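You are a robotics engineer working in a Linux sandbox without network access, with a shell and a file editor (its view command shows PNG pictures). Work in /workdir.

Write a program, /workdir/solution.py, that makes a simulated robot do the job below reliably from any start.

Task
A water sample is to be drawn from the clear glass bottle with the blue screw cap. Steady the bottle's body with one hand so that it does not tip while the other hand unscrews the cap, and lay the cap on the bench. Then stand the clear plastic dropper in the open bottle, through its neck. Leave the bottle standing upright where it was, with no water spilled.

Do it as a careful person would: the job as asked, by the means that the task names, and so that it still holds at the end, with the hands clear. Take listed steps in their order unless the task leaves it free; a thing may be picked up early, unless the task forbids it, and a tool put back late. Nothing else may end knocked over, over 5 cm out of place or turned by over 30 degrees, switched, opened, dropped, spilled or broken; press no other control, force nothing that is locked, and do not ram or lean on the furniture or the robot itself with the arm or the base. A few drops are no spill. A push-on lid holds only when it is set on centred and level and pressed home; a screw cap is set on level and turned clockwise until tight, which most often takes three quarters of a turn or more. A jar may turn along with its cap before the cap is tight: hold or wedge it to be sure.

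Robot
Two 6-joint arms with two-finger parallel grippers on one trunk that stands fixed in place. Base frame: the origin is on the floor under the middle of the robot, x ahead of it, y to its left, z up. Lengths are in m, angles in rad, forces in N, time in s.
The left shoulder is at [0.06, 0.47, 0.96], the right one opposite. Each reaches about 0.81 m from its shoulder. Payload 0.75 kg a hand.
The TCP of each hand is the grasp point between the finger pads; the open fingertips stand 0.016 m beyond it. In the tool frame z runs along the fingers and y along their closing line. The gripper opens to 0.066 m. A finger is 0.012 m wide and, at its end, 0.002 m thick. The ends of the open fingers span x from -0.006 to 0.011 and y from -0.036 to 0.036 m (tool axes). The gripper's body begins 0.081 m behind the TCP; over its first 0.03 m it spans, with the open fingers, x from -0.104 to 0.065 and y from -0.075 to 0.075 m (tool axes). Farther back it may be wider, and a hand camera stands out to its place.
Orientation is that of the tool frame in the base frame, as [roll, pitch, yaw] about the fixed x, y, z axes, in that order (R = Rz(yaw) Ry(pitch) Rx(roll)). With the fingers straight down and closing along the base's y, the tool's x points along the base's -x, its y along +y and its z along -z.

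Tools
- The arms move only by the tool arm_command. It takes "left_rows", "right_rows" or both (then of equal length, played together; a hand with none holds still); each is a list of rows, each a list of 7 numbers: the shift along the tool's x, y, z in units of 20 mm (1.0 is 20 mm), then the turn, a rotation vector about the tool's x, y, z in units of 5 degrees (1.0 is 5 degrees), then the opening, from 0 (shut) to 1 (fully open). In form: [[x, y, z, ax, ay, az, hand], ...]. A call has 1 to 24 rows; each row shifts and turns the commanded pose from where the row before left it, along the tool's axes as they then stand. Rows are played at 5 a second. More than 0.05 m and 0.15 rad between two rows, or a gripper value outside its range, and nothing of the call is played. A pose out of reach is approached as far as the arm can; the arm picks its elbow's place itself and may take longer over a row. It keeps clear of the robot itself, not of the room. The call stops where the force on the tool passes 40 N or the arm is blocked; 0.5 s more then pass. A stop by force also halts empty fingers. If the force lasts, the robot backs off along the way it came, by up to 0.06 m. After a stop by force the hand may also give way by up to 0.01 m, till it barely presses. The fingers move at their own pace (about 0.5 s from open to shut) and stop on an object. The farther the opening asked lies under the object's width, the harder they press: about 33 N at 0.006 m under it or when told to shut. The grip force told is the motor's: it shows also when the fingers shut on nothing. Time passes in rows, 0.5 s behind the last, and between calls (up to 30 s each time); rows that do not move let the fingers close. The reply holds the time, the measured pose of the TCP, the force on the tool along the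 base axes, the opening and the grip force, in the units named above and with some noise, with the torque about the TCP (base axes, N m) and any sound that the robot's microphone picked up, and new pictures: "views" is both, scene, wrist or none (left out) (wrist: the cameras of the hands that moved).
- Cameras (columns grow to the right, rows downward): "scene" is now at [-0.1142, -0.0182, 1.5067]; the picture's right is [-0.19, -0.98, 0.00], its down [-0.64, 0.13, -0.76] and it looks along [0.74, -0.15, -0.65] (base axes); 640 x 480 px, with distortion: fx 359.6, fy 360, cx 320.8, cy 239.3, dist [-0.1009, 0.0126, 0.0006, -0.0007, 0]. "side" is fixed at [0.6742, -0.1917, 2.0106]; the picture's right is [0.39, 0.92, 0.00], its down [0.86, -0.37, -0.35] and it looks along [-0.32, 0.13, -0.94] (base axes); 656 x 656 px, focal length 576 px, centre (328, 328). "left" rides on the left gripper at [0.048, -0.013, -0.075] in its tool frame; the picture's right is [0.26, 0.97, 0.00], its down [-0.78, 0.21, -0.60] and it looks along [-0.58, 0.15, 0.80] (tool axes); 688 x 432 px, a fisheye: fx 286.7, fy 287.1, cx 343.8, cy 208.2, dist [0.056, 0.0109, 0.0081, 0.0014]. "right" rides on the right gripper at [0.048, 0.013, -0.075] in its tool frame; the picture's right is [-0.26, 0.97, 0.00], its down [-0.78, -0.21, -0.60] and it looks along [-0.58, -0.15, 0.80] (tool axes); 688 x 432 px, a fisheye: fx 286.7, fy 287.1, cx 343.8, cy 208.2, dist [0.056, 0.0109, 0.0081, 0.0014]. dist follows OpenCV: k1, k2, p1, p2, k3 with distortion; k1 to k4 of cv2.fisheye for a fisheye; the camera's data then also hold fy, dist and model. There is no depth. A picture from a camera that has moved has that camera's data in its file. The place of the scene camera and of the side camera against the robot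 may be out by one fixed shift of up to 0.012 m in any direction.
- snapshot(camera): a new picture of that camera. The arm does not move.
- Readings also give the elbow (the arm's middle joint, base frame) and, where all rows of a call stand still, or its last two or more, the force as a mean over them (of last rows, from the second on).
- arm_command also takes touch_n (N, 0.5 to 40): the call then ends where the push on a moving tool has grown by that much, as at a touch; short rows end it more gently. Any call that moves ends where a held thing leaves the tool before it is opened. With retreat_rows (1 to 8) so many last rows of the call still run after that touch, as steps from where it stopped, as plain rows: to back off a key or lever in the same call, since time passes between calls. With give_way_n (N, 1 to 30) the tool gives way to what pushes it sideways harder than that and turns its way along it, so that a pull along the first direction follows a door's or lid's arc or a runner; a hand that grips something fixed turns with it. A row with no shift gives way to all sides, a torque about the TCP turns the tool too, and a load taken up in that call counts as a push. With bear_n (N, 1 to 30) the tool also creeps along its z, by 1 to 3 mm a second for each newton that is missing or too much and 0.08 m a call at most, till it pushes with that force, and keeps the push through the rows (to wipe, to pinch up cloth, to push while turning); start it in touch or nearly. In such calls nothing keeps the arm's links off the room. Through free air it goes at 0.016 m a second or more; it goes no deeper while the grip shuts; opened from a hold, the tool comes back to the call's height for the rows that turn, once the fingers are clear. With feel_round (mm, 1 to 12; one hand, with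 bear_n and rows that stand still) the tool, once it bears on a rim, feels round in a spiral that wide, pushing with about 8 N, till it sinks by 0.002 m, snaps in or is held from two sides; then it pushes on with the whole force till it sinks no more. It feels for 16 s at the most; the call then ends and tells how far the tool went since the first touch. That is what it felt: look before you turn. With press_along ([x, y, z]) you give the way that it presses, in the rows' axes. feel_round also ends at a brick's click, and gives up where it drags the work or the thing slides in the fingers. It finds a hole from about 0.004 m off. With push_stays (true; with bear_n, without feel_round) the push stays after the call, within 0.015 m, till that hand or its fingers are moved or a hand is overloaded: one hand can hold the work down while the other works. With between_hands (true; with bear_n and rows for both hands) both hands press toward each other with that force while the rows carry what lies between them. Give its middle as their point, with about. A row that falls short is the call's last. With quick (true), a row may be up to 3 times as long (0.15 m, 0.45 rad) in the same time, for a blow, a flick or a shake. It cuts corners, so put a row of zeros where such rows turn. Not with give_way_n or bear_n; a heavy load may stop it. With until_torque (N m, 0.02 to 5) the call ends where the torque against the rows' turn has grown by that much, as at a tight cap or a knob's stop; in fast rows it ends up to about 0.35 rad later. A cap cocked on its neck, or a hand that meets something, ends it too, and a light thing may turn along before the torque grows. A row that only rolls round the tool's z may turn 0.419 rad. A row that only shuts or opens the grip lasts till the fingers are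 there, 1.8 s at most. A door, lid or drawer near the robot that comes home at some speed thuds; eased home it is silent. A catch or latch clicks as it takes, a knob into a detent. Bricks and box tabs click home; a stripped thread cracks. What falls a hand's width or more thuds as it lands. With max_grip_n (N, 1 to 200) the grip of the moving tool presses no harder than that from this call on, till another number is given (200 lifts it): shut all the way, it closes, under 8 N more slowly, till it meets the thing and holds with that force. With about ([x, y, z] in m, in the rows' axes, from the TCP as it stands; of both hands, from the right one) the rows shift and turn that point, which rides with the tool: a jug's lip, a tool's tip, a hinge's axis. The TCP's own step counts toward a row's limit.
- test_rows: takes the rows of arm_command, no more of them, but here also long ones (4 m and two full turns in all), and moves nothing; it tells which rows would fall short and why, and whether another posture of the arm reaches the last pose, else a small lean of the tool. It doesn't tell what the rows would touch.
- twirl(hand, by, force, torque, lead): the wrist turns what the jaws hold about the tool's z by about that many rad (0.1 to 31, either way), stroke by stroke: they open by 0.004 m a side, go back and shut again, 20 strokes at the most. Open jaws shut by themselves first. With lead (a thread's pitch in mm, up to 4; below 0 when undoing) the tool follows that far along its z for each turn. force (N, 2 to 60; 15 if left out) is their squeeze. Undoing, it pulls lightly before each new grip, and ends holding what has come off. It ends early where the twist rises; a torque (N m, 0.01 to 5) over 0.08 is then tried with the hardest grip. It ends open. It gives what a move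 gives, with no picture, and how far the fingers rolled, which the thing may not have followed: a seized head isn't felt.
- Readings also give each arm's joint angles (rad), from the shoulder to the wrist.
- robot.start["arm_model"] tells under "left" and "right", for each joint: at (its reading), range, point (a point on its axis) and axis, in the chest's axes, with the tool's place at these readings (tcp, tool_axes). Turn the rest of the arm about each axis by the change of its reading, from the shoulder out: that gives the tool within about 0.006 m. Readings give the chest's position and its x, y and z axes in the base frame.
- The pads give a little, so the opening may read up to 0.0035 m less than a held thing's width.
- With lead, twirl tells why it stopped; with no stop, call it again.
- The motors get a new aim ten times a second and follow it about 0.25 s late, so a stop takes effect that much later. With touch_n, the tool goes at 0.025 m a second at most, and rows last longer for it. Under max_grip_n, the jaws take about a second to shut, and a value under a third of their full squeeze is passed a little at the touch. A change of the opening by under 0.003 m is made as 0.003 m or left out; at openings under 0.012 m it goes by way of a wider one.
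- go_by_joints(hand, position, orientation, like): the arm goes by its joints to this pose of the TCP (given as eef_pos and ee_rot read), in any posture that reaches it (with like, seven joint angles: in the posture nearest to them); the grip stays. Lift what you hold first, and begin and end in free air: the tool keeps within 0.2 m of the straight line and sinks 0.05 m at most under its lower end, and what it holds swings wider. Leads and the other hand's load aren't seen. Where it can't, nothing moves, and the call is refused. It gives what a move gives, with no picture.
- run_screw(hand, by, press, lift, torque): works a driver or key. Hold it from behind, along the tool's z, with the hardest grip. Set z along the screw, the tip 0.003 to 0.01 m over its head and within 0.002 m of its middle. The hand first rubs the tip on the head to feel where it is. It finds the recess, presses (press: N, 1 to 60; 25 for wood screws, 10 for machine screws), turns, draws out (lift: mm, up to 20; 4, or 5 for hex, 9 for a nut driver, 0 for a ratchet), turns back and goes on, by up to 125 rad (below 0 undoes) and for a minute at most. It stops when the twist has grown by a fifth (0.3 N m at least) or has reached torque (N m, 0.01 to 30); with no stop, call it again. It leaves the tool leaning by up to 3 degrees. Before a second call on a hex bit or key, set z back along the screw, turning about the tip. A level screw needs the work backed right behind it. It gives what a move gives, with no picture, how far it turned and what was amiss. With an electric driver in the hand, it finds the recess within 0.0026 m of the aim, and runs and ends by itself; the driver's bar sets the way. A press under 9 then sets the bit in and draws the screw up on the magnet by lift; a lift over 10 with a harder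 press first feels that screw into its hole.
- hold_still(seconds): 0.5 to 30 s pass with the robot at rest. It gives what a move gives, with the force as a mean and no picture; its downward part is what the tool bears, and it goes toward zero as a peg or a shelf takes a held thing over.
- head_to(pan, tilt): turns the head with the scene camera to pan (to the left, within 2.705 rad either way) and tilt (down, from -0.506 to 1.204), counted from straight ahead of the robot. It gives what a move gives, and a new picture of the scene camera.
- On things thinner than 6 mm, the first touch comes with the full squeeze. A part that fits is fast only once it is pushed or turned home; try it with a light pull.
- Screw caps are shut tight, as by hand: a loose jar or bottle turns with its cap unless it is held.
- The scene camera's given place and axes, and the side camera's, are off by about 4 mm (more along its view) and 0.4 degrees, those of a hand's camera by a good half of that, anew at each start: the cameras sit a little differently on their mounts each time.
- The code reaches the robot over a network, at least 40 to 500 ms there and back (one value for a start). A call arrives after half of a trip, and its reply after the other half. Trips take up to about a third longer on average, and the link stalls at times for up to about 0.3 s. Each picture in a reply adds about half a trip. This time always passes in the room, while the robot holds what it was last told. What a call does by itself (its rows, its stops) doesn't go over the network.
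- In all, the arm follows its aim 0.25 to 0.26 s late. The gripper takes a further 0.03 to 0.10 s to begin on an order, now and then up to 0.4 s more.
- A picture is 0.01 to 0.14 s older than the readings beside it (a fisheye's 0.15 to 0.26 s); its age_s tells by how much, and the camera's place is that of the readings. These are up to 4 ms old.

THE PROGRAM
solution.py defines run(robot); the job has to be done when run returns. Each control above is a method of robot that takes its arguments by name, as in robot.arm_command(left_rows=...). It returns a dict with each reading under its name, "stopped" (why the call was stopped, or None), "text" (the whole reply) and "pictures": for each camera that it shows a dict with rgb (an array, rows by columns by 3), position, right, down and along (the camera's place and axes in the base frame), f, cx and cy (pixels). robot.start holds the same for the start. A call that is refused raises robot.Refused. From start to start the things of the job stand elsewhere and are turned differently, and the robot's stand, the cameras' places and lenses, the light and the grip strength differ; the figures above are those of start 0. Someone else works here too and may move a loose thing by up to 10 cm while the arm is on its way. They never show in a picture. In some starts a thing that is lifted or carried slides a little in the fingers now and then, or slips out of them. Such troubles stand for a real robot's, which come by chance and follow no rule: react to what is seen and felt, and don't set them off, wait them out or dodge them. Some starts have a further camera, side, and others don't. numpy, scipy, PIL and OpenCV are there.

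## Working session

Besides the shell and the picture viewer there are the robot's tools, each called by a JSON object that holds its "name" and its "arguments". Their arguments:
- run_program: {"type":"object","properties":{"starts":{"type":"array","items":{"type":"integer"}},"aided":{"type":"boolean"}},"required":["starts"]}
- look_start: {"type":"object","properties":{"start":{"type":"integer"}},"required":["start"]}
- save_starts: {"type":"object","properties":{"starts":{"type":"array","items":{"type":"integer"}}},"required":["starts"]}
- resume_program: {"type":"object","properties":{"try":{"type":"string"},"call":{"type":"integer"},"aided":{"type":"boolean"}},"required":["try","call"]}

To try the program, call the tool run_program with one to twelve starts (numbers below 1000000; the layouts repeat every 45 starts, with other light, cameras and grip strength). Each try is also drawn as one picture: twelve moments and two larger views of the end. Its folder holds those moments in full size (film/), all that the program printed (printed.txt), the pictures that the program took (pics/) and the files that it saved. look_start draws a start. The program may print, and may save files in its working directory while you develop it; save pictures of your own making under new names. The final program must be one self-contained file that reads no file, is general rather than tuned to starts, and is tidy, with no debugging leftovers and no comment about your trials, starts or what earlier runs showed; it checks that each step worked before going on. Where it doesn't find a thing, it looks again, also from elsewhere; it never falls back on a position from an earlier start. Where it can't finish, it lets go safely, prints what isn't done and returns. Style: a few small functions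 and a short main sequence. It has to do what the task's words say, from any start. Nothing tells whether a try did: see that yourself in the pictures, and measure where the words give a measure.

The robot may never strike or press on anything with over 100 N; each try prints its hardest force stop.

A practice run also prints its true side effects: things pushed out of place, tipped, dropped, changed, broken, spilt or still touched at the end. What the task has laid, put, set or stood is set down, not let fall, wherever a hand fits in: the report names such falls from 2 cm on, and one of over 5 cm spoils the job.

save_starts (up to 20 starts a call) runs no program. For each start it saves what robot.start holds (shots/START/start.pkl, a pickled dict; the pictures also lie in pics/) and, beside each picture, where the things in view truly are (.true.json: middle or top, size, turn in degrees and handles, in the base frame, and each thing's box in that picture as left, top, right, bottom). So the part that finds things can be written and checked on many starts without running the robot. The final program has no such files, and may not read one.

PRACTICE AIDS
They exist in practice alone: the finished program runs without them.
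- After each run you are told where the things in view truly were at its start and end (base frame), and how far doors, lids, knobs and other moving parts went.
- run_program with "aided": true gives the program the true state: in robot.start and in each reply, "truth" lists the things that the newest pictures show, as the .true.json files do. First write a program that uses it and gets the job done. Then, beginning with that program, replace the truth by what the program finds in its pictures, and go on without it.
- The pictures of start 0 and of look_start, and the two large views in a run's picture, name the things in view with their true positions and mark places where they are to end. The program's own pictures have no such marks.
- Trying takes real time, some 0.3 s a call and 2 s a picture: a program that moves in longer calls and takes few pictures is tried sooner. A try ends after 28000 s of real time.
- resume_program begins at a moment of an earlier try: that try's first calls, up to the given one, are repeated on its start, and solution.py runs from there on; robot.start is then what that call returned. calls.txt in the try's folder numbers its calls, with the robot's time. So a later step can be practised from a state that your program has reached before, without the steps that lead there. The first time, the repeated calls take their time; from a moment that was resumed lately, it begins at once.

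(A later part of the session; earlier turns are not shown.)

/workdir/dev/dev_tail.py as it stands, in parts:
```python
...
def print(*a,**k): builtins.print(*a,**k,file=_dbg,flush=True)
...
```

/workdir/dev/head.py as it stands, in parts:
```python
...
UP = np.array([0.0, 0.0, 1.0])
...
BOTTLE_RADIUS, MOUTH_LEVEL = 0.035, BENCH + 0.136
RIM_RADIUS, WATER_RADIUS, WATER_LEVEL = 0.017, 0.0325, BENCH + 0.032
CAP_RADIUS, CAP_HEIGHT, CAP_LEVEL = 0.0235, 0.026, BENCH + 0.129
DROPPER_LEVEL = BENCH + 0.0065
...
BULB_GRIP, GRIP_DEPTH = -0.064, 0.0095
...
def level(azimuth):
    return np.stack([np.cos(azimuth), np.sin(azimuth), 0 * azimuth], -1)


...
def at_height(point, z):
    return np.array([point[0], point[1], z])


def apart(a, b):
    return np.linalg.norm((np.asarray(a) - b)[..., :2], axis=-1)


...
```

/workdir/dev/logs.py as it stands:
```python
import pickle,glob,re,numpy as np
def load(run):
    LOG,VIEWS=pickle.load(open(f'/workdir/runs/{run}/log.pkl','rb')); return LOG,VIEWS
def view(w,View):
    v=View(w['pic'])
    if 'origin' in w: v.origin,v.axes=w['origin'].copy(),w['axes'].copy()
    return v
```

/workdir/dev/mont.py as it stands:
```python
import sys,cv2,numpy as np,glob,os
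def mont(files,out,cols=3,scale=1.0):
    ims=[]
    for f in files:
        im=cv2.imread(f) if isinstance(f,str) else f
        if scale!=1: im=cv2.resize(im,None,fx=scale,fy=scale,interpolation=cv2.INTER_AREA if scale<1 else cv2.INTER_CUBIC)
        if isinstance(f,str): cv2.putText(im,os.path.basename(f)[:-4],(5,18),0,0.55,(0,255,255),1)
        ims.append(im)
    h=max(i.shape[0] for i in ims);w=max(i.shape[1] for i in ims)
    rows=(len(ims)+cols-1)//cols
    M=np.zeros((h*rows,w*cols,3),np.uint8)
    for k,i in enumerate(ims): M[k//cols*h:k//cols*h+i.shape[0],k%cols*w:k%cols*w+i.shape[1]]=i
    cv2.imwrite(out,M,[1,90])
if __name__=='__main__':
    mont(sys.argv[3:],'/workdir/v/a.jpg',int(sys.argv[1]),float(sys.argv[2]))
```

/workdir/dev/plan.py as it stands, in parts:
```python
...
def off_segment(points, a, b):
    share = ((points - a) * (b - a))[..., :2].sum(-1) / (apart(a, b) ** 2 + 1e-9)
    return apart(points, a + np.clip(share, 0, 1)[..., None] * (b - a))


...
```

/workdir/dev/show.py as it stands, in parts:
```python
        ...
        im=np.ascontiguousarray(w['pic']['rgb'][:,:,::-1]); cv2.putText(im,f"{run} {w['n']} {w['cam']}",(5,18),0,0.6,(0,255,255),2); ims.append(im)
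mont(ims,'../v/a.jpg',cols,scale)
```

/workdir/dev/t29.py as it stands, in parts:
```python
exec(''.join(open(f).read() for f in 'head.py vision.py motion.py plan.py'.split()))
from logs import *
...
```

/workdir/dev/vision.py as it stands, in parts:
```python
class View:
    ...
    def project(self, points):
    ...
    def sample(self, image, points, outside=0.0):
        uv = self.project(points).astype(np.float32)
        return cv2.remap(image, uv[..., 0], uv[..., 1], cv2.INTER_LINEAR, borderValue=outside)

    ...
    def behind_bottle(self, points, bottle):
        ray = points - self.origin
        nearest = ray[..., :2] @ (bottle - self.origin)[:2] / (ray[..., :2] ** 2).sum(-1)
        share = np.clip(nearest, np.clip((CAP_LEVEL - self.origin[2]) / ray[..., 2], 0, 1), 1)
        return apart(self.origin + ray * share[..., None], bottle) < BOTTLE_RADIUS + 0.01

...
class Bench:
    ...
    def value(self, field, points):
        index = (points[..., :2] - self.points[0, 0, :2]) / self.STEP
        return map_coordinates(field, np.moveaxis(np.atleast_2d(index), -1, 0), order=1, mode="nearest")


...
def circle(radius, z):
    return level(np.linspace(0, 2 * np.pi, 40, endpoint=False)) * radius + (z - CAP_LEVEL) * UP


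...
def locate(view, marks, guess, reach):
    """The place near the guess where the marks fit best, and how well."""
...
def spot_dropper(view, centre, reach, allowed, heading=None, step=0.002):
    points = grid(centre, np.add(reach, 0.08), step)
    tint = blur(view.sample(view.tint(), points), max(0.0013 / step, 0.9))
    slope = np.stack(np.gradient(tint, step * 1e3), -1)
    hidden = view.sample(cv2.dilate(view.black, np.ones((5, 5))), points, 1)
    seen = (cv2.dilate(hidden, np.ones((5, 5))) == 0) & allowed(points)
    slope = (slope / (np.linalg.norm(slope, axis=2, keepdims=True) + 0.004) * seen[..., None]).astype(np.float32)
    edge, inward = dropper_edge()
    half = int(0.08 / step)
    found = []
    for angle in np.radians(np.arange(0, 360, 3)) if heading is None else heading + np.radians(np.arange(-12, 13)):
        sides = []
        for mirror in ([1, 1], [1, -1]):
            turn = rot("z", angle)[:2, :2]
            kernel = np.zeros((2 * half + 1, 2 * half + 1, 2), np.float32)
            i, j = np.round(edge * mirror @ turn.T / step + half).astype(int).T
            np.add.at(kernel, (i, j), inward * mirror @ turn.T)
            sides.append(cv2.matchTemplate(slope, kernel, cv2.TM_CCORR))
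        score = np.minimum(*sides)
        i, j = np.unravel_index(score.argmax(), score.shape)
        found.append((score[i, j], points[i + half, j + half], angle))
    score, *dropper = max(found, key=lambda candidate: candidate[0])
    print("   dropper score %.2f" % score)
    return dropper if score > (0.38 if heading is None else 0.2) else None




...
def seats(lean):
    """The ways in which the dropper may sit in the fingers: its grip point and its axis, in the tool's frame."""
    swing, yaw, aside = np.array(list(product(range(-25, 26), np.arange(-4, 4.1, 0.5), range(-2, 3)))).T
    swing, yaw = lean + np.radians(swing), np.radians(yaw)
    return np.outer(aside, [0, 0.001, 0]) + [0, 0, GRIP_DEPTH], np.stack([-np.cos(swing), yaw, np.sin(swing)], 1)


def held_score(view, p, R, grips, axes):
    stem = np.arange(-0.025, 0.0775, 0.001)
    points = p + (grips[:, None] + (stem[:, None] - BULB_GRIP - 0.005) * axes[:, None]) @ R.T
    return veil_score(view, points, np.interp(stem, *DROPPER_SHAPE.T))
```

View /workdir/v/a.jpg

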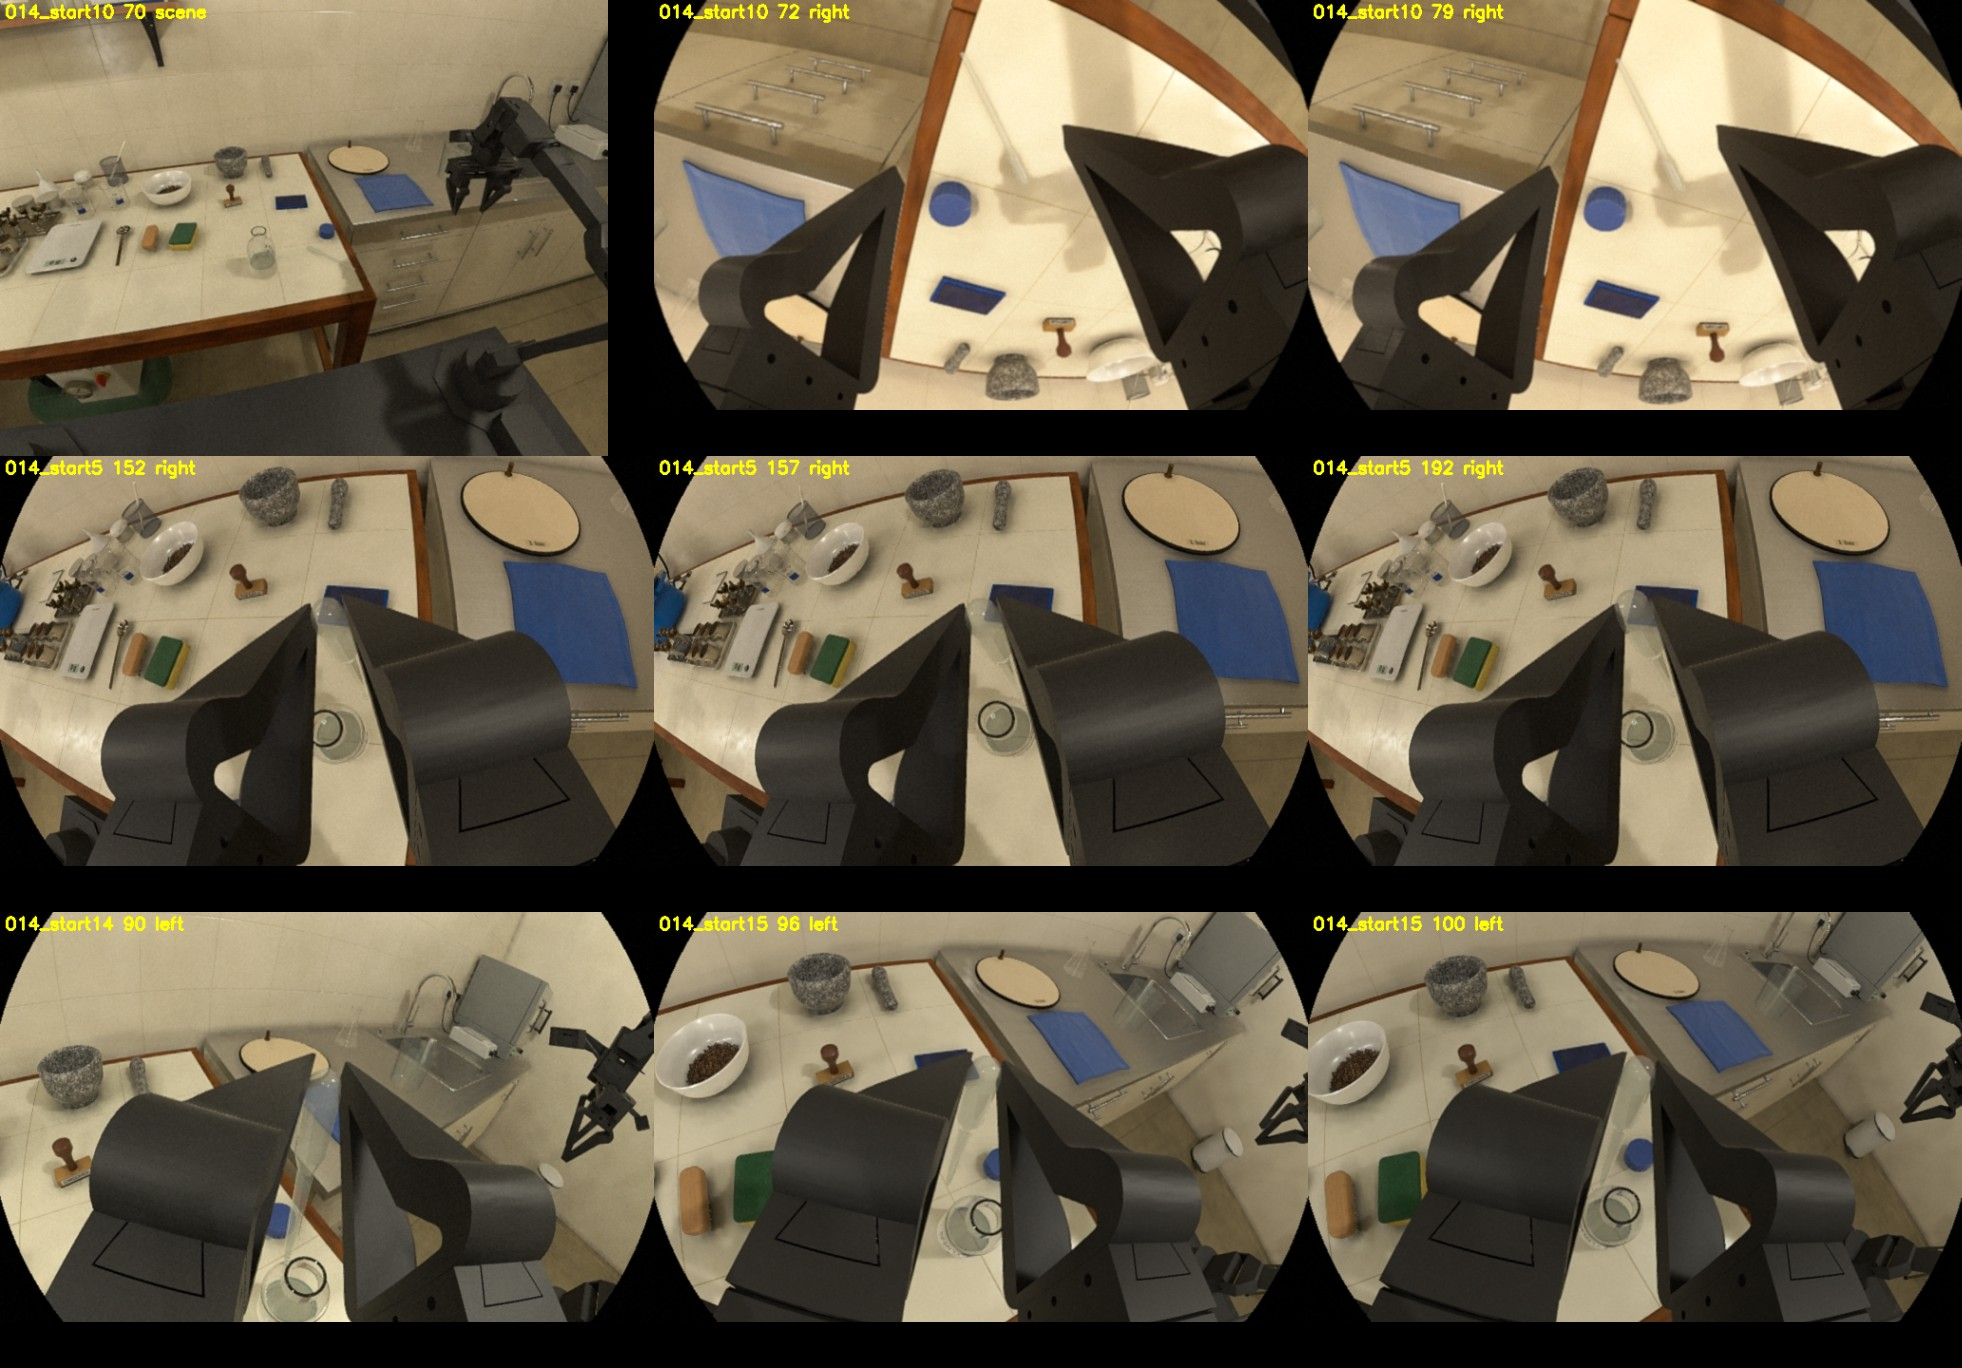

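```bash
cd /workdir/runs; python3 - <<'EOF'
import glob,re
for f in sorted(glob.glob('01[0134]*/dbg.txt')):
    L=open(f).read().split('\n'); out=[]
    for i,l in enumerate(L):
        m=re.search(r'(\w) grip 0.000 -> (0.0[56]\d+)',l)
        if m and float(m[2])>0.055:
            a=m[1]; prev=[x for x in L[:i] if f'] {a} mv' in x][-1]
            z=re.search(r'mv \[.* ([\d.]+) *\] err \[.* (\S+) *\] \[',prev)
            j=next((k for k in range(i+1,len(L)) if f'{a} grip 0.066' in L[k]),None)
            nx=[x for x in L[j:] if f'] {a} mv' in x][0] if j else ''
            e=re.search(r'err \[([^\]]*)\].* w (\S+)',nx)
            last=[x for x in L[i:j] if f'] {a} mv' in x]
            out.append(f"w {m[2]} z {z[1]} ez {z[2]} -> next ez {e[1].split()[-1] if e else None}")
    if out: print(f[:11],' | '.join(out))
EOF
```

```text
010_start3/ w 0.0595 z 1.009 ez 0.7 -> next ez None | w 0.0608 z 1.007 ez 2.8 -> next ez None
010_start6/ w 0.058 z 1.01 ez 1.6 -> next ez None | w 0.0644 z 1.001 ez -2.7 -> next ez None
010_start8/ w 0.0573 z 1.016 ez 1.2 -> next ez None | w 0.062 z 1.011 ez 3.1 -> next ez None | w 0.0655 z 1.003 ez -0.9 -> next ez None
011_start0/ w 0.0657 z 1.009 ez 5.5 -> next ez 5.6
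011_start1/ w 0.0654 z 1.01 ez 7.1 -> next ez 8.7 | w 0.0657 z 1.012 ez 8.7 -> next ez -2.9
011_start3/ w 0.0628 z 1.008 ez 5.3 -> next ez 2.9 | w 0.0639 z 1.006 ez 2.9 -> next ez 0.8
011_start4/ w 0.0655 z 1.006 ez 2.7 -> next ez 0.4 | w 0.0655 z 1.003 ez 0.4 -> next ez -4.2
013_start13 w 0.0651 z 1.007 ez 3.7 -> next ez 5.5 | w 0.0655 z 1.009 ez 5.5 -> next ez -1.6
013_start7/ w 0.0639 z 1.005 ez 2.2 -> next ez -0.7 | w 0.0636 z 1.002 ez -0.7 -> next ez -1.6
014_start0/ w 0.0619 z 1.009 ez 6.4 -> next ez 4.8
014_start10 w 0.0574 z 1.005 ez 2.5 -> next ez 4.4 | w 0.0644 z 1.001 ez 4.4 -> next ez -0.4 | w 0.0551 z 1.003 ez -0.4 -> next ez 3.2 | w 0.0657 z 0.997 ez 3.2 -> next ez -0.5
014_start11 w 0.065 z 1.01 ez 6.7 -> next ez 4.
014_start12 w 0.0637 z 1.008 ez 4.7 -> next ez -1.6 | w 0.0593 z 1.001 ez -1.6 -> next ez 1.3
014_start14 w 0.0626 z 1.006 ez 3.3 -> next ez 4.3 | w 0.0643 z 1.007 ez 4.3 -> next ez -2.1
014_start15 w 0.0602 z 1.008 ez 5.2 -> next ez 3.2 | w 0.0627 z 1.006 ez 3.2 -> next ez -0.4
014_start16 w 0.0644 z 1.004 ez 1.3 -> next ez 8.1 | w 0.0554 z 1.011 ez 8.1 -> next ez 8.5 | w 0.063 z 1.003 ez 8.5 -> next ez -7.3
014_start2/ w 0.0608 z 1.008 ez 5. -> next ez 5.6
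014_start5/ w 0.0654 z 1.003 ez 0.4 -> next ez 6. | w 0.0651 z 1.011 ez 8. -> next ez -8.3 | w 0.0657 z 1.008 ez 5.1 -> next ez -19.2
014_start6/ w 0.0632 z 1.009 ez 6. -> next ez 3.3 | w 0.0648 z 1.006 ez 3.3 -> next ez -0.6
014_start8/ w 0.0647 z 1.01 ez 7.4 -> next ez 7.9 | w 0.0655 z 1.011 ez 7.9 -> next ez 1.8
014_start9/ w 0.0648 z 1.007 ez 4.4 -> next ez -0.6 | w 0.0621 z 1.002 ez -0.6 -> next ez 1.
```

```bash
cd /workdir/dev && cat > held_data.py <<'EOF'
exec(''.join(open(f).read() for f in 'head.py vision.py motion.py plan.py'.split()))
from logs import *
import sys,os
groups=[]
for f in sorted(glob.glob('../runs/0*/log.pkl')):
    run=f.split('/')[2]
    if run<'009': continue
    LOG,VIEWS=load(run); cur=[]
    for w in VIEWS+[{}]:
        d=w.get('truth',{}).get('dropper')
        if not (0.008<w.get('width',1)<0.014):
            if cur: groups.append(cur)
            cur=[]; continue
        if not d or d['tilt']<60 or d['centre'][2]<1.15: continue
        b=w['known']['lab bottle']; v=view(w,View); p,R=w['pose']
        y,t=np.radians([d['yaw'],d['tilt']]); ax=np.array([np.cos(y)*abs(np.cos(t)),np.sin(y)*abs(np.cos(t)),-np.sin(t)])
        c,s=locate(v,open_marks,at_height(b['centre'],CAP_LEVEL),0.04)
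        tip=(np.array(d['centre'])+0.0775*ax-at_height(b['centre'],CAP_LEVEL)+c-p)@R if s>0.45 else np.full(3,np.nan)
        lean=np.round(np.arcsin(-R[2,2])/0.175)*0.175
        w={k:w[k] for k in ('n','pic','origin','axes','pose')}; w.update(run=run,tip=tip,lean=lean); cur.append(w)
pickle.dump(groups,open('/tmp/groups.pkl','wb')); print([(g[0]['run'],len(g)) for g in groups])
EOF
python3 held_data.py; cat > t30.py <<'EOF'
exec(''.join(open(f).read() for f in 'head.py vision.py motion.py plan.py'.split()))
from logs import *
from mont import mont
G=pickle.load(open('/tmp/groups.pkl','rb')); ims=[]
for g in G:
    tip=np.nanmean([w['tip'] for w in g],0); gr,ax=seats(g[0]['lean']); S=[held_score(view(w,View),*w['pose'],gr,ax) for w in g]
    b=np.mean(S,0).argmax(); est=gr[b]+0.1415*ax[b]; nom=np.array([0,0,GRIP_DEPTH])+0.1415*np.array([-np.cos(g[0]['lean']),0,np.sin(g[0]['lean'])])
    fw=np.array([np.sin(g[0]['lean']),0,np.cos(g[0]['lean'])])
    print(g[0]['run'],'true-nominal fwd %.0f side %.0f | err fwd %.0f side %.0f score %.0f'%((tip-nom)@fw*1e3,(tip-nom)[1]*1e3,(est-tip)@fw*1e3,(est-tip)[1]*1e3,np.mean(S,0).max()),[int(s.max()) for s in S])
    v=view(g[0],View); p,R=g[0]['pose']; m=v.project(p+R@(nom*0.6)).astype(int); sl=np.s_[m[1]-95:m[1]+55,m[0]-35:m[0]+35]
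    col=np.mean([view(w,View).colour for w in g[:1]],0)[sl]
    a=cv2.resize(np.clip((col[:,:,::-1]-0.5)*450,0,255).astype(np.uint8),None,fx=2.6,fy=2.6,interpolation=cv2.INTER_CUBIC)
    for pt,c in ((tip,(0,200,0)),(est,(0,0,255))):
        cv2.circle(a,tuple(((v.project(p+R@pt)-[m[0]-35,m[1]-95]+0.5)*2.6).astype(int).tolist()),2,c,-1)
    cv2.putText(a,g[0]['run'].replace('start',''),(3,15),0,0.55,(0,255,255),2); ims.append(a)
mont(ims,'../v/a.jpg',9)
EOF
python3 t30.py
```

```text
[('009_start1', 1), ('011_start1', 2), ('011_start3', 2), ('011_start4', 2), ('013_start13', 3), ('013_start13', 3), ('013_start7', 3), ('014_start12', 5), ('014_start14', 3), ('014_start15', 3), ('014_start16', 3), ('014_start5', 4), ('014_start5', 4), ('014_start5', 4), ('014_start6', 5), ('014_start8', 3), ('014_start9', 5)]
009_start1 true-nominal fwd nan side nan | err fwd nan side nan score 125 [125]/workdir/dev/t30.py:6: RuntimeWarning: Mean of empty slice
  tip=np.nanmean([w['tip'] for w in g],0); gr,ax=seats(g[0]['lean']); S=[held_score(view(w,View),*w['pose'],gr,ax) for w in g]
/workdir/dev/t30.py:14: RuntimeWarning: invalid value encountered in cast
  cv2.circle(a,tuple(((v.project(p+R@pt)-[m[0]-35,m[1]-95]+0.5)*2.6).astype(int).tolist()),2,c,-1)
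Traceback (most recent call last):
  File "/workdir/dev/t30.py", line 14, in <module>
    cv2.circle(a,tuple(((v.project(p+R@pt)-[m[0]-35,m[1]-95]+0.5)*2.6).astype(int).tolist()),2,c,-1)
    ~~~~~~~~~~^^^^^^^^^^^^^^^^^^^^^^^^^^^^^^^^^^^^^^^^^^^^^^^^^^^^^^^^^^^^^^^^^^^^^^^^^^^^^^^^^^^^^^
cv2.error: OpenCV(4.12.0) :-1: error: (-5:Bad argument) in function 'circle'
> Overload resolution failed:
>  - Can't parse 'center'. Sequence item with index 0 has a wrong type
>  - Can't parse 'center'. Sequence item with index 0 has a wrong type
```

View /workdir/v/a.jpg

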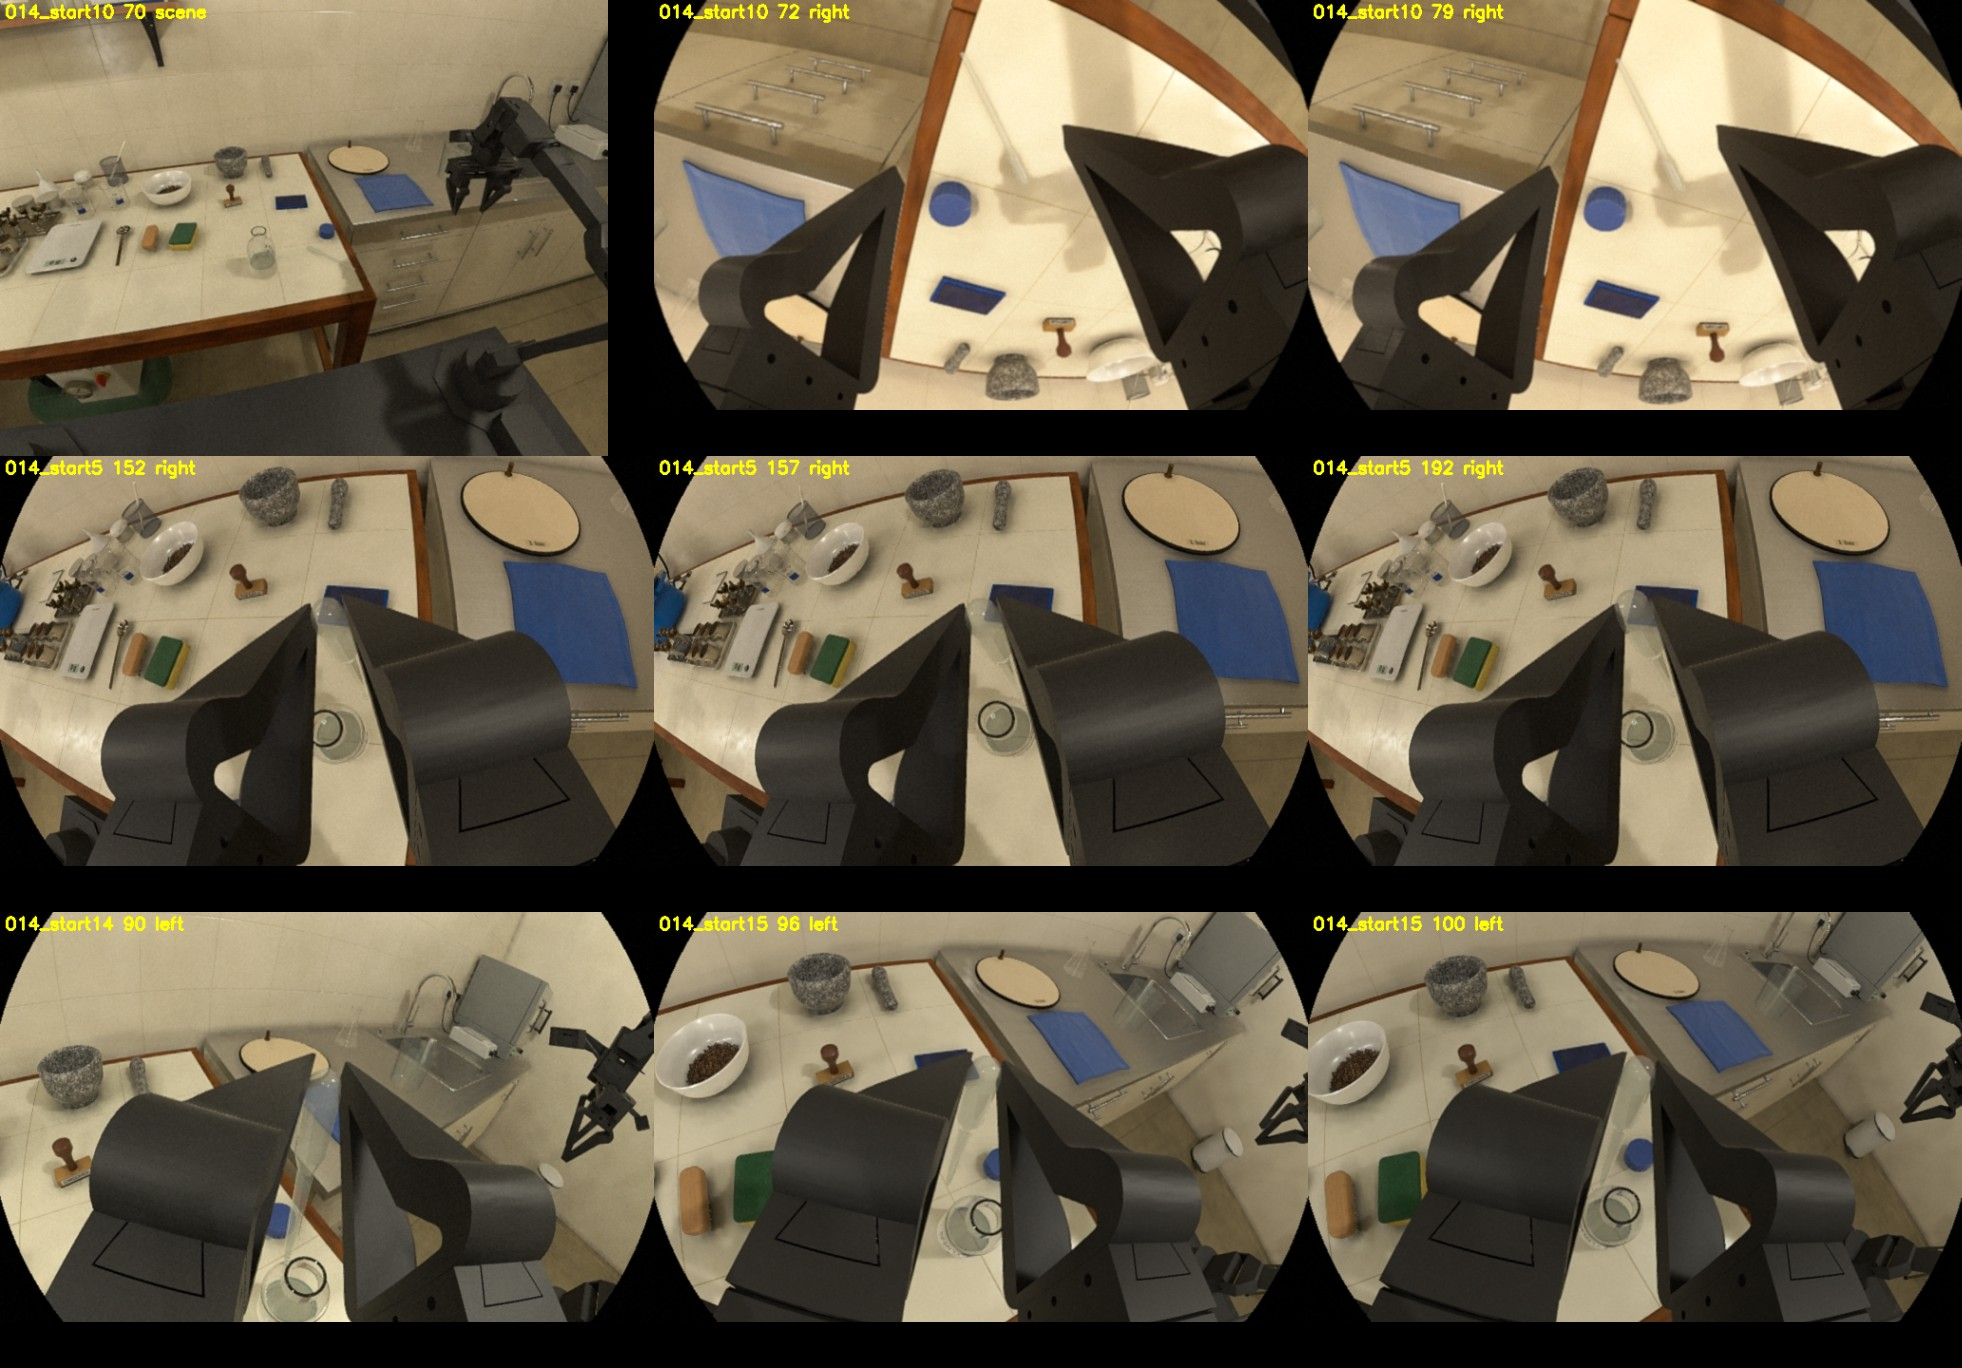

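```bash
cd /workdir/dev && sed -i 's/^for g in G:/for g in G[1:]:/' t30.py && python3 t30.py
```

```text
011_start1 true-nominal fwd 7 side 4 | err fwd 1 side -1 score 130 [109, 154]
011_start3 true-nominal fwd 9 side -1 | err fwd 4 side 1 score 81 [78, 84]
011_start4 true-nominal fwd -3 side -7 | err fwd 0 side 0 score 139 [154, 126]
013_start13 true-nominal fwd 9 side -0 | err fwd 6 side 2 score 37 [33, 38, 38]
013_start13 true-nominal fwd 1 side -1 | err fwd 4 side 1 score 52 [52, 52, 50]
013_start7 true-nominal fwd -1 side 1 | err fwd 6 side -1 score 50 [48, 64, 49]
014_start12 true-nominal fwd -4 side -3 | err fwd -1 side 0 score 112 [102, 104, 120, 127, 120]
014_start14 true-nominal fwd -9 side 7 | err fwd -4 side 2 score 84 [78, 101, 106]
014_start15 true-nominal fwd 9 side 10 | err fwd -4 side -4 score 78 [87, 94, 54]
014_start16 true-nominal fwd 4 side 3 | err fwd 4 side 2 score 54 [54, 54, 52]
014_start5 true-nominal fwd 3 side 0 | err fwd 29 side -5 score 12 [12, 15, 17, 12]
014_start5 true-nominal fwd 3 side 0 | err fwd 26 side -2 score 11 [14, 17, 14, 13]
014_start5 true-nominal fwd 1 side -1 | err fwd 21 side -1 score 16 [25, 17, 19, 15]
014_start6 true-nominal fwd 2 side -3 | err fwd 3 side -2 score 76 [78, 77, 77, 72, 79]
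014_start8 true-nominal fwd -3 side 0 | err fwd 1 side -2 score 178 [172, 179, 195]
014_start9 true-nominal fwd 5 side -1 | err fwd 0 side -3 score 79 [88, 75, 77, 85, 85]
```

View /workdir/v/a.jpg

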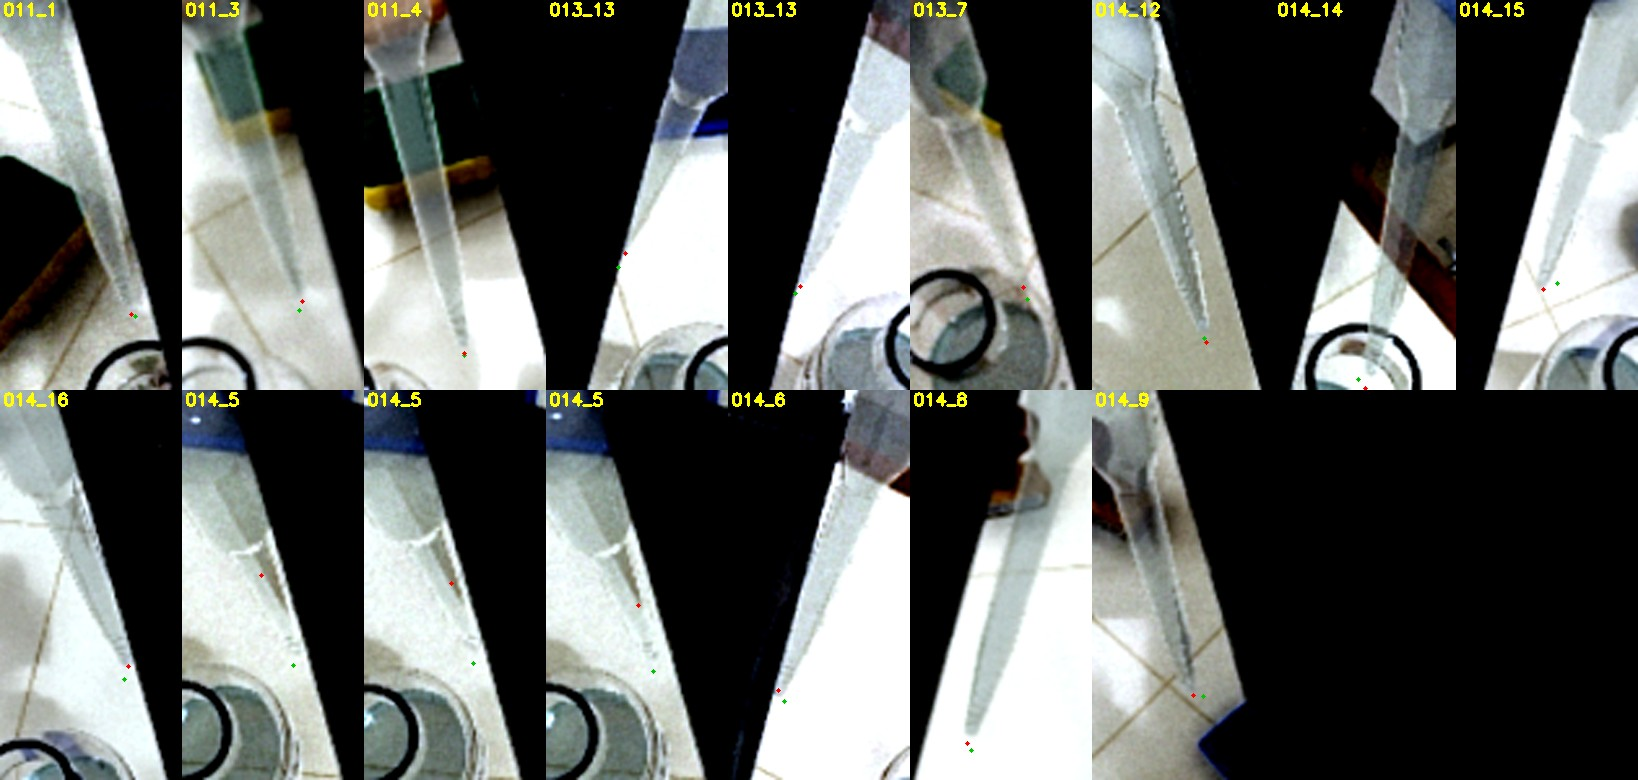

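```bash
cd /workdir/dev && cat > t31.py <<'EOF'
exec(''.join(open(f).read() for f in 'head.py vision.py motion.py plan.py'.split()))
from logs import *
from mont import mont
import sys
ims=[]
for run in sys.argv[1:]:
    LOG,V=load(run); V=[w for w in V if 'pose' in w][-4:-1]
    for w in V:
        v=view(w,View); b=at_height(w['known']['lab bottle']['centre'],CAP_LEVEL); c,s=locate(v,open_marks,b,0.03)
        m=v.project(c+0.007*UP); k=3.0*np.linalg.norm(c-v.origin)/0.16*0.62
        im=cv2.warpAffine(np.clip(v.colour[:,:,::-1]*215,0,255).astype(np.uint8),np.array([[k,0,105-k*m[0]],[0,k,150-k*m[1]]]),(210,250),flags=cv2.INTER_CUBIC)
        cv2.putText(im,run.replace('start','')+' %.2f'%s,(3,15),0,0.5,(0,255,255),2); ims.append(im)
mont(ims,'../v/a.jpg',9)
EOF
python3 t31.py 013_start7 013_start13 014_start6 014_start8 014_start9 014_start12 014_start14 014_start15 014_start16
```

```text
(no output)
```

View /workdir/v/a.jpg

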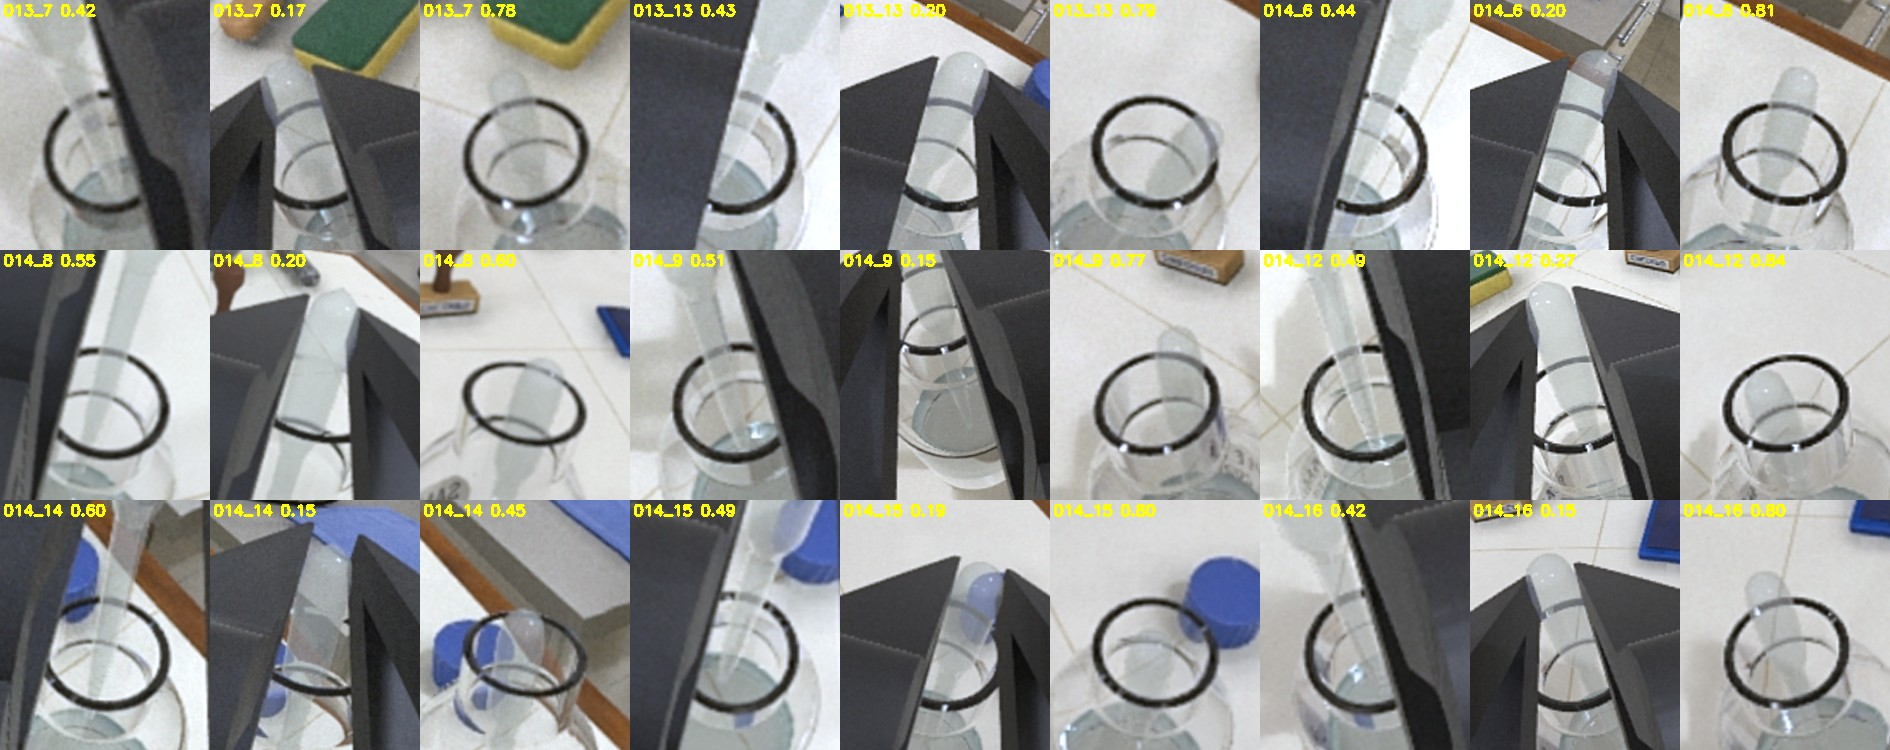

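```bash
cd /workdir/dev && cat >> vision.py <<'EOF'


def paled_rim(view, centre):
    """The length over which something pale lies before the mouth's black rim: on its far side, and on its near side."""
    away = np.arctan2(*(centre - view.origin)[1::-1]) + np.linspace(-1.2, 1.2, 41)
    radii = RIM_RADIUS + np.linspace(-0.003, 0.003, 13)[:, None, None]
    arcs = (centre + (MOUTH_LEVEL - CAP_LEVEL) * UP + radii * level(arc) for arc in (away, away + np.pi))
    return [0.001 * (view.sample(view.colour.mean(2), arc).min(0) > 0.42).sum() for arc in arcs]
EOF
cat > t32.py <<'EOF'
exec(''.join(open(f).read() for f in 'head.py vision.py motion.py plan.py'.split()))
from logs import *
import sys
for run in sys.argv[1:]:
    LOG,V=load(run); V=[w for w in V if 'pose' in w][-6:-3]; o=[]
    for w in V:
        v=view(w,View); b=at_height(w['known']['lab bottle']['centre'],CAP_LEVEL); c,s=locate(v,open_marks,b,0.03)
        o.append('z %.2f s %.2f %s'%(w['pose'][0][2],s,paled_rim(v,c)))
    print(run,' | '.join(o))
EOF
python3 t32.py 013_start7 013_start13 014_start6 014_start8 014_start9 014_start12 014_start14 014_start15 014_start16
cat > t33.py <<'EOF'
exec(''.join(open(f).read() for f in 'head.py vision.py motion.py plan.py'.split()).replace('''    print("   dropper score %.2f" % score)
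    return dropper if''','''    return score,dropper
    return dropper if'''))
from logs import *
import sys
for run in sys.argv[1:]:
    LOG,V=load(run); b=at_height(V[0]['known']['lab bottle']['centre'],CAP_LEVEL); bench=Bench(View(V[0]['pic']),b); o=[]
    for w in V:
        d=w['known'].get('dropper')
        if 'pose' not in w or abs(w['pose'][0][2]-1.1)>0.02 or w['width']<0.06 or d['centre'][2]>0.93 or 'cap' not in w['known'] or w['known']['cap']['centre'][2]>0.95: continue
        if w['pose'][1][2,2]>-0.7: continue
        v=view(w,View); b=at_height(w['known']['lab bottle']['centre'],CAP_LEVEL); c=at_height(d['centre'],DROPPER_LEVEL)
        ok=lambda p: bench.value(bench.bare,p)&~v.behind_bottle(p,b)
        s,(c1,h)=spot_dropper(v,c,0.12,ok)
        s2,_=spot_dropper(v,c,0.12,lambda p: ok(p)&(off_segment(p,c1-0.08*level(h),c1+0.08*level(h))>0.015))
        s3,_=spot_dropper(v,c1,0.01,ok,h+np.pi)
        o.append('%.2f (%.0fmm %.0fdeg) null %.2f flip %.2f'%(s,apart(c1,c)*1e3,(np.degrees(h)-d['yaw']+180)%360-180,s2,s3))
    print(run,' | '.join(o))
EOF
python3 t33.py $(cd ../runs; ls -d 014* 013_start7 013_start13 011_start[134])
```

```text
013_start7 z 1.23 s 0.82 [np.float64(0.0), np.float64(0.0)] | z 1.21 s 0.48 [np.float64(0.008), np.float64(0.0)] | z 1.14 s 0.42 [np.float64(0.01), np.float64(0.0)]
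013_start13 z 1.23 s 0.85 [np.float64(0.002), np.float64(0.0)] | z 1.21 s 0.41 [np.float64(0.007), np.float64(0.0)] | z 1.14 s 0.43 [np.float64(0.009000000000000001), np.float64(0.0)]
014_start6 z 1.22 s 0.66 [np.float64(0.0), np.float64(0.001)] | z 1.21 s 0.43 [np.float64(0.007), np.float64(0.0)] | z 1.14 s 0.44 [np.float64(0.01), np.float64(0.0)]
014_start8 z 1.23 s 0.82 [np.float64(0.001), np.float64(0.003)] | z 1.21 s 0.56 [np.float64(0.007), np.float64(0.003)] | z 1.14 s 0.55 [np.float64(0.009000000000000001), np.float64(0.0)]
014_start9 z 1.23 s 0.63 [np.float64(0.0), np.float64(0.0)] | z 1.21 s 0.55 [np.float64(0.007), np.float64(0.0)] | z 1.14 s 0.51 [np.float64(0.009000000000000001), np.float64(0.0)]
014_start12 z 1.23 s 0.81 [np.float64(0.0), np.float64(0.0)] | z 1.21 s 0.58 [np.float64(0.006), np.float64(0.0)] | z 1.14 s 0.49 [np.float64(0.01), np.float64(0.0)]
014_start14 z 1.23 s 0.84 [np.float64(0.003), np.float64(0.0)] | z 1.21 s 0.73 [np.float64(0.006), np.float64(0.002)] | z 1.13 s 0.60 [np.float64(0.008), np.float64(0.0)]
014_start15 z 1.23 s 0.84 [np.float64(0.004), np.float64(0.0)] | z 1.21 s 0.52 [np.float64(0.008), np.float64(0.0)] | z 1.14 s 0.49 [np.float64(0.012), np.float64(0.0)]
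014_start16 z 1.23 s 0.85 [np.float64(0.0), np.float64(0.0)] | z 1.21 s 0.43 [np.float64(0.009000000000000001), np.float64(0.001)] | z 1.14 s 0.42 [np.float64(0.009000000000000001), np.float64(0.0)]
011_start1 0.71 (0mm 2deg) null 0.14 flip 0.59
011_start3 0.71 (11mm 2deg) null 0.12 flip 0.62
011_start4 0.69 (17mm 0deg) null 0.17 flip 0.63 | 0.67 (13mm 0deg) null 0.20 flip 0.63 | 0.70 (10mm 0deg) null 0.24 flip 0.59
013_start13 0.59 (6mm 0deg) null 0.14 flip 0.54 | 0.71 (6mm -1deg) null 0.13 flip 0.57
013_start7 0.64 (12mm -2deg) null 0.15 flip 0.59
014_start0 0.23 (118mm -172deg) null 0.09 flip 0.16
014_start10 0.35 (11mm 1deg) null 0.30 flip 0.24 | 0.34 (14mm 1deg) null 0.30 flip 0.25 | 0.33 (14mm 1deg) null 0.28 flip 0.23
014_start11 0.11 (139mm 77deg) null 0.06 flip 0.13
014_start12 0.70 (8mm 1deg) null 0.14 flip 0.60
014_start14 0.74 (0mm 2deg) null 0.29 flip 0.67
014_start15 0.74 (9mm 2deg) null 0.12 flip 0.66 | 0.70 (8mm -3deg) null 0.13 flip 0.61
014_start16 0.67 (4mm 0deg) null 0.15 flip 0.60 | 0.71 (14mm 0deg) null 0.22 flip 0.58
014_start2 0.67 (12mm 0deg) null 0.24 flip 0.58 | 0.64 (10mm 0deg) null 0.28 flip 0.54
014_start5 0.40 (9mm 3deg) null 0.20 flip 0.36 | 0.72 (18mm 0deg) null 0.15 flip 0.61 | 0.60 (14mm 2deg) null 0.12 flip 0.54 | 0.67 (12mm 1deg) null 0.19 flip 0.55 | 0.66 (13mm 2deg) null 0.21 flip 0.54
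014_start6 0.71 (21mm 0deg) null 0.33 flip 0.61
014_start8 0.66 (7mm 1deg) null 0.16 flip 0.56
014_start9 0.73 (4mm -2deg) null 0.13 flip 0.61
```

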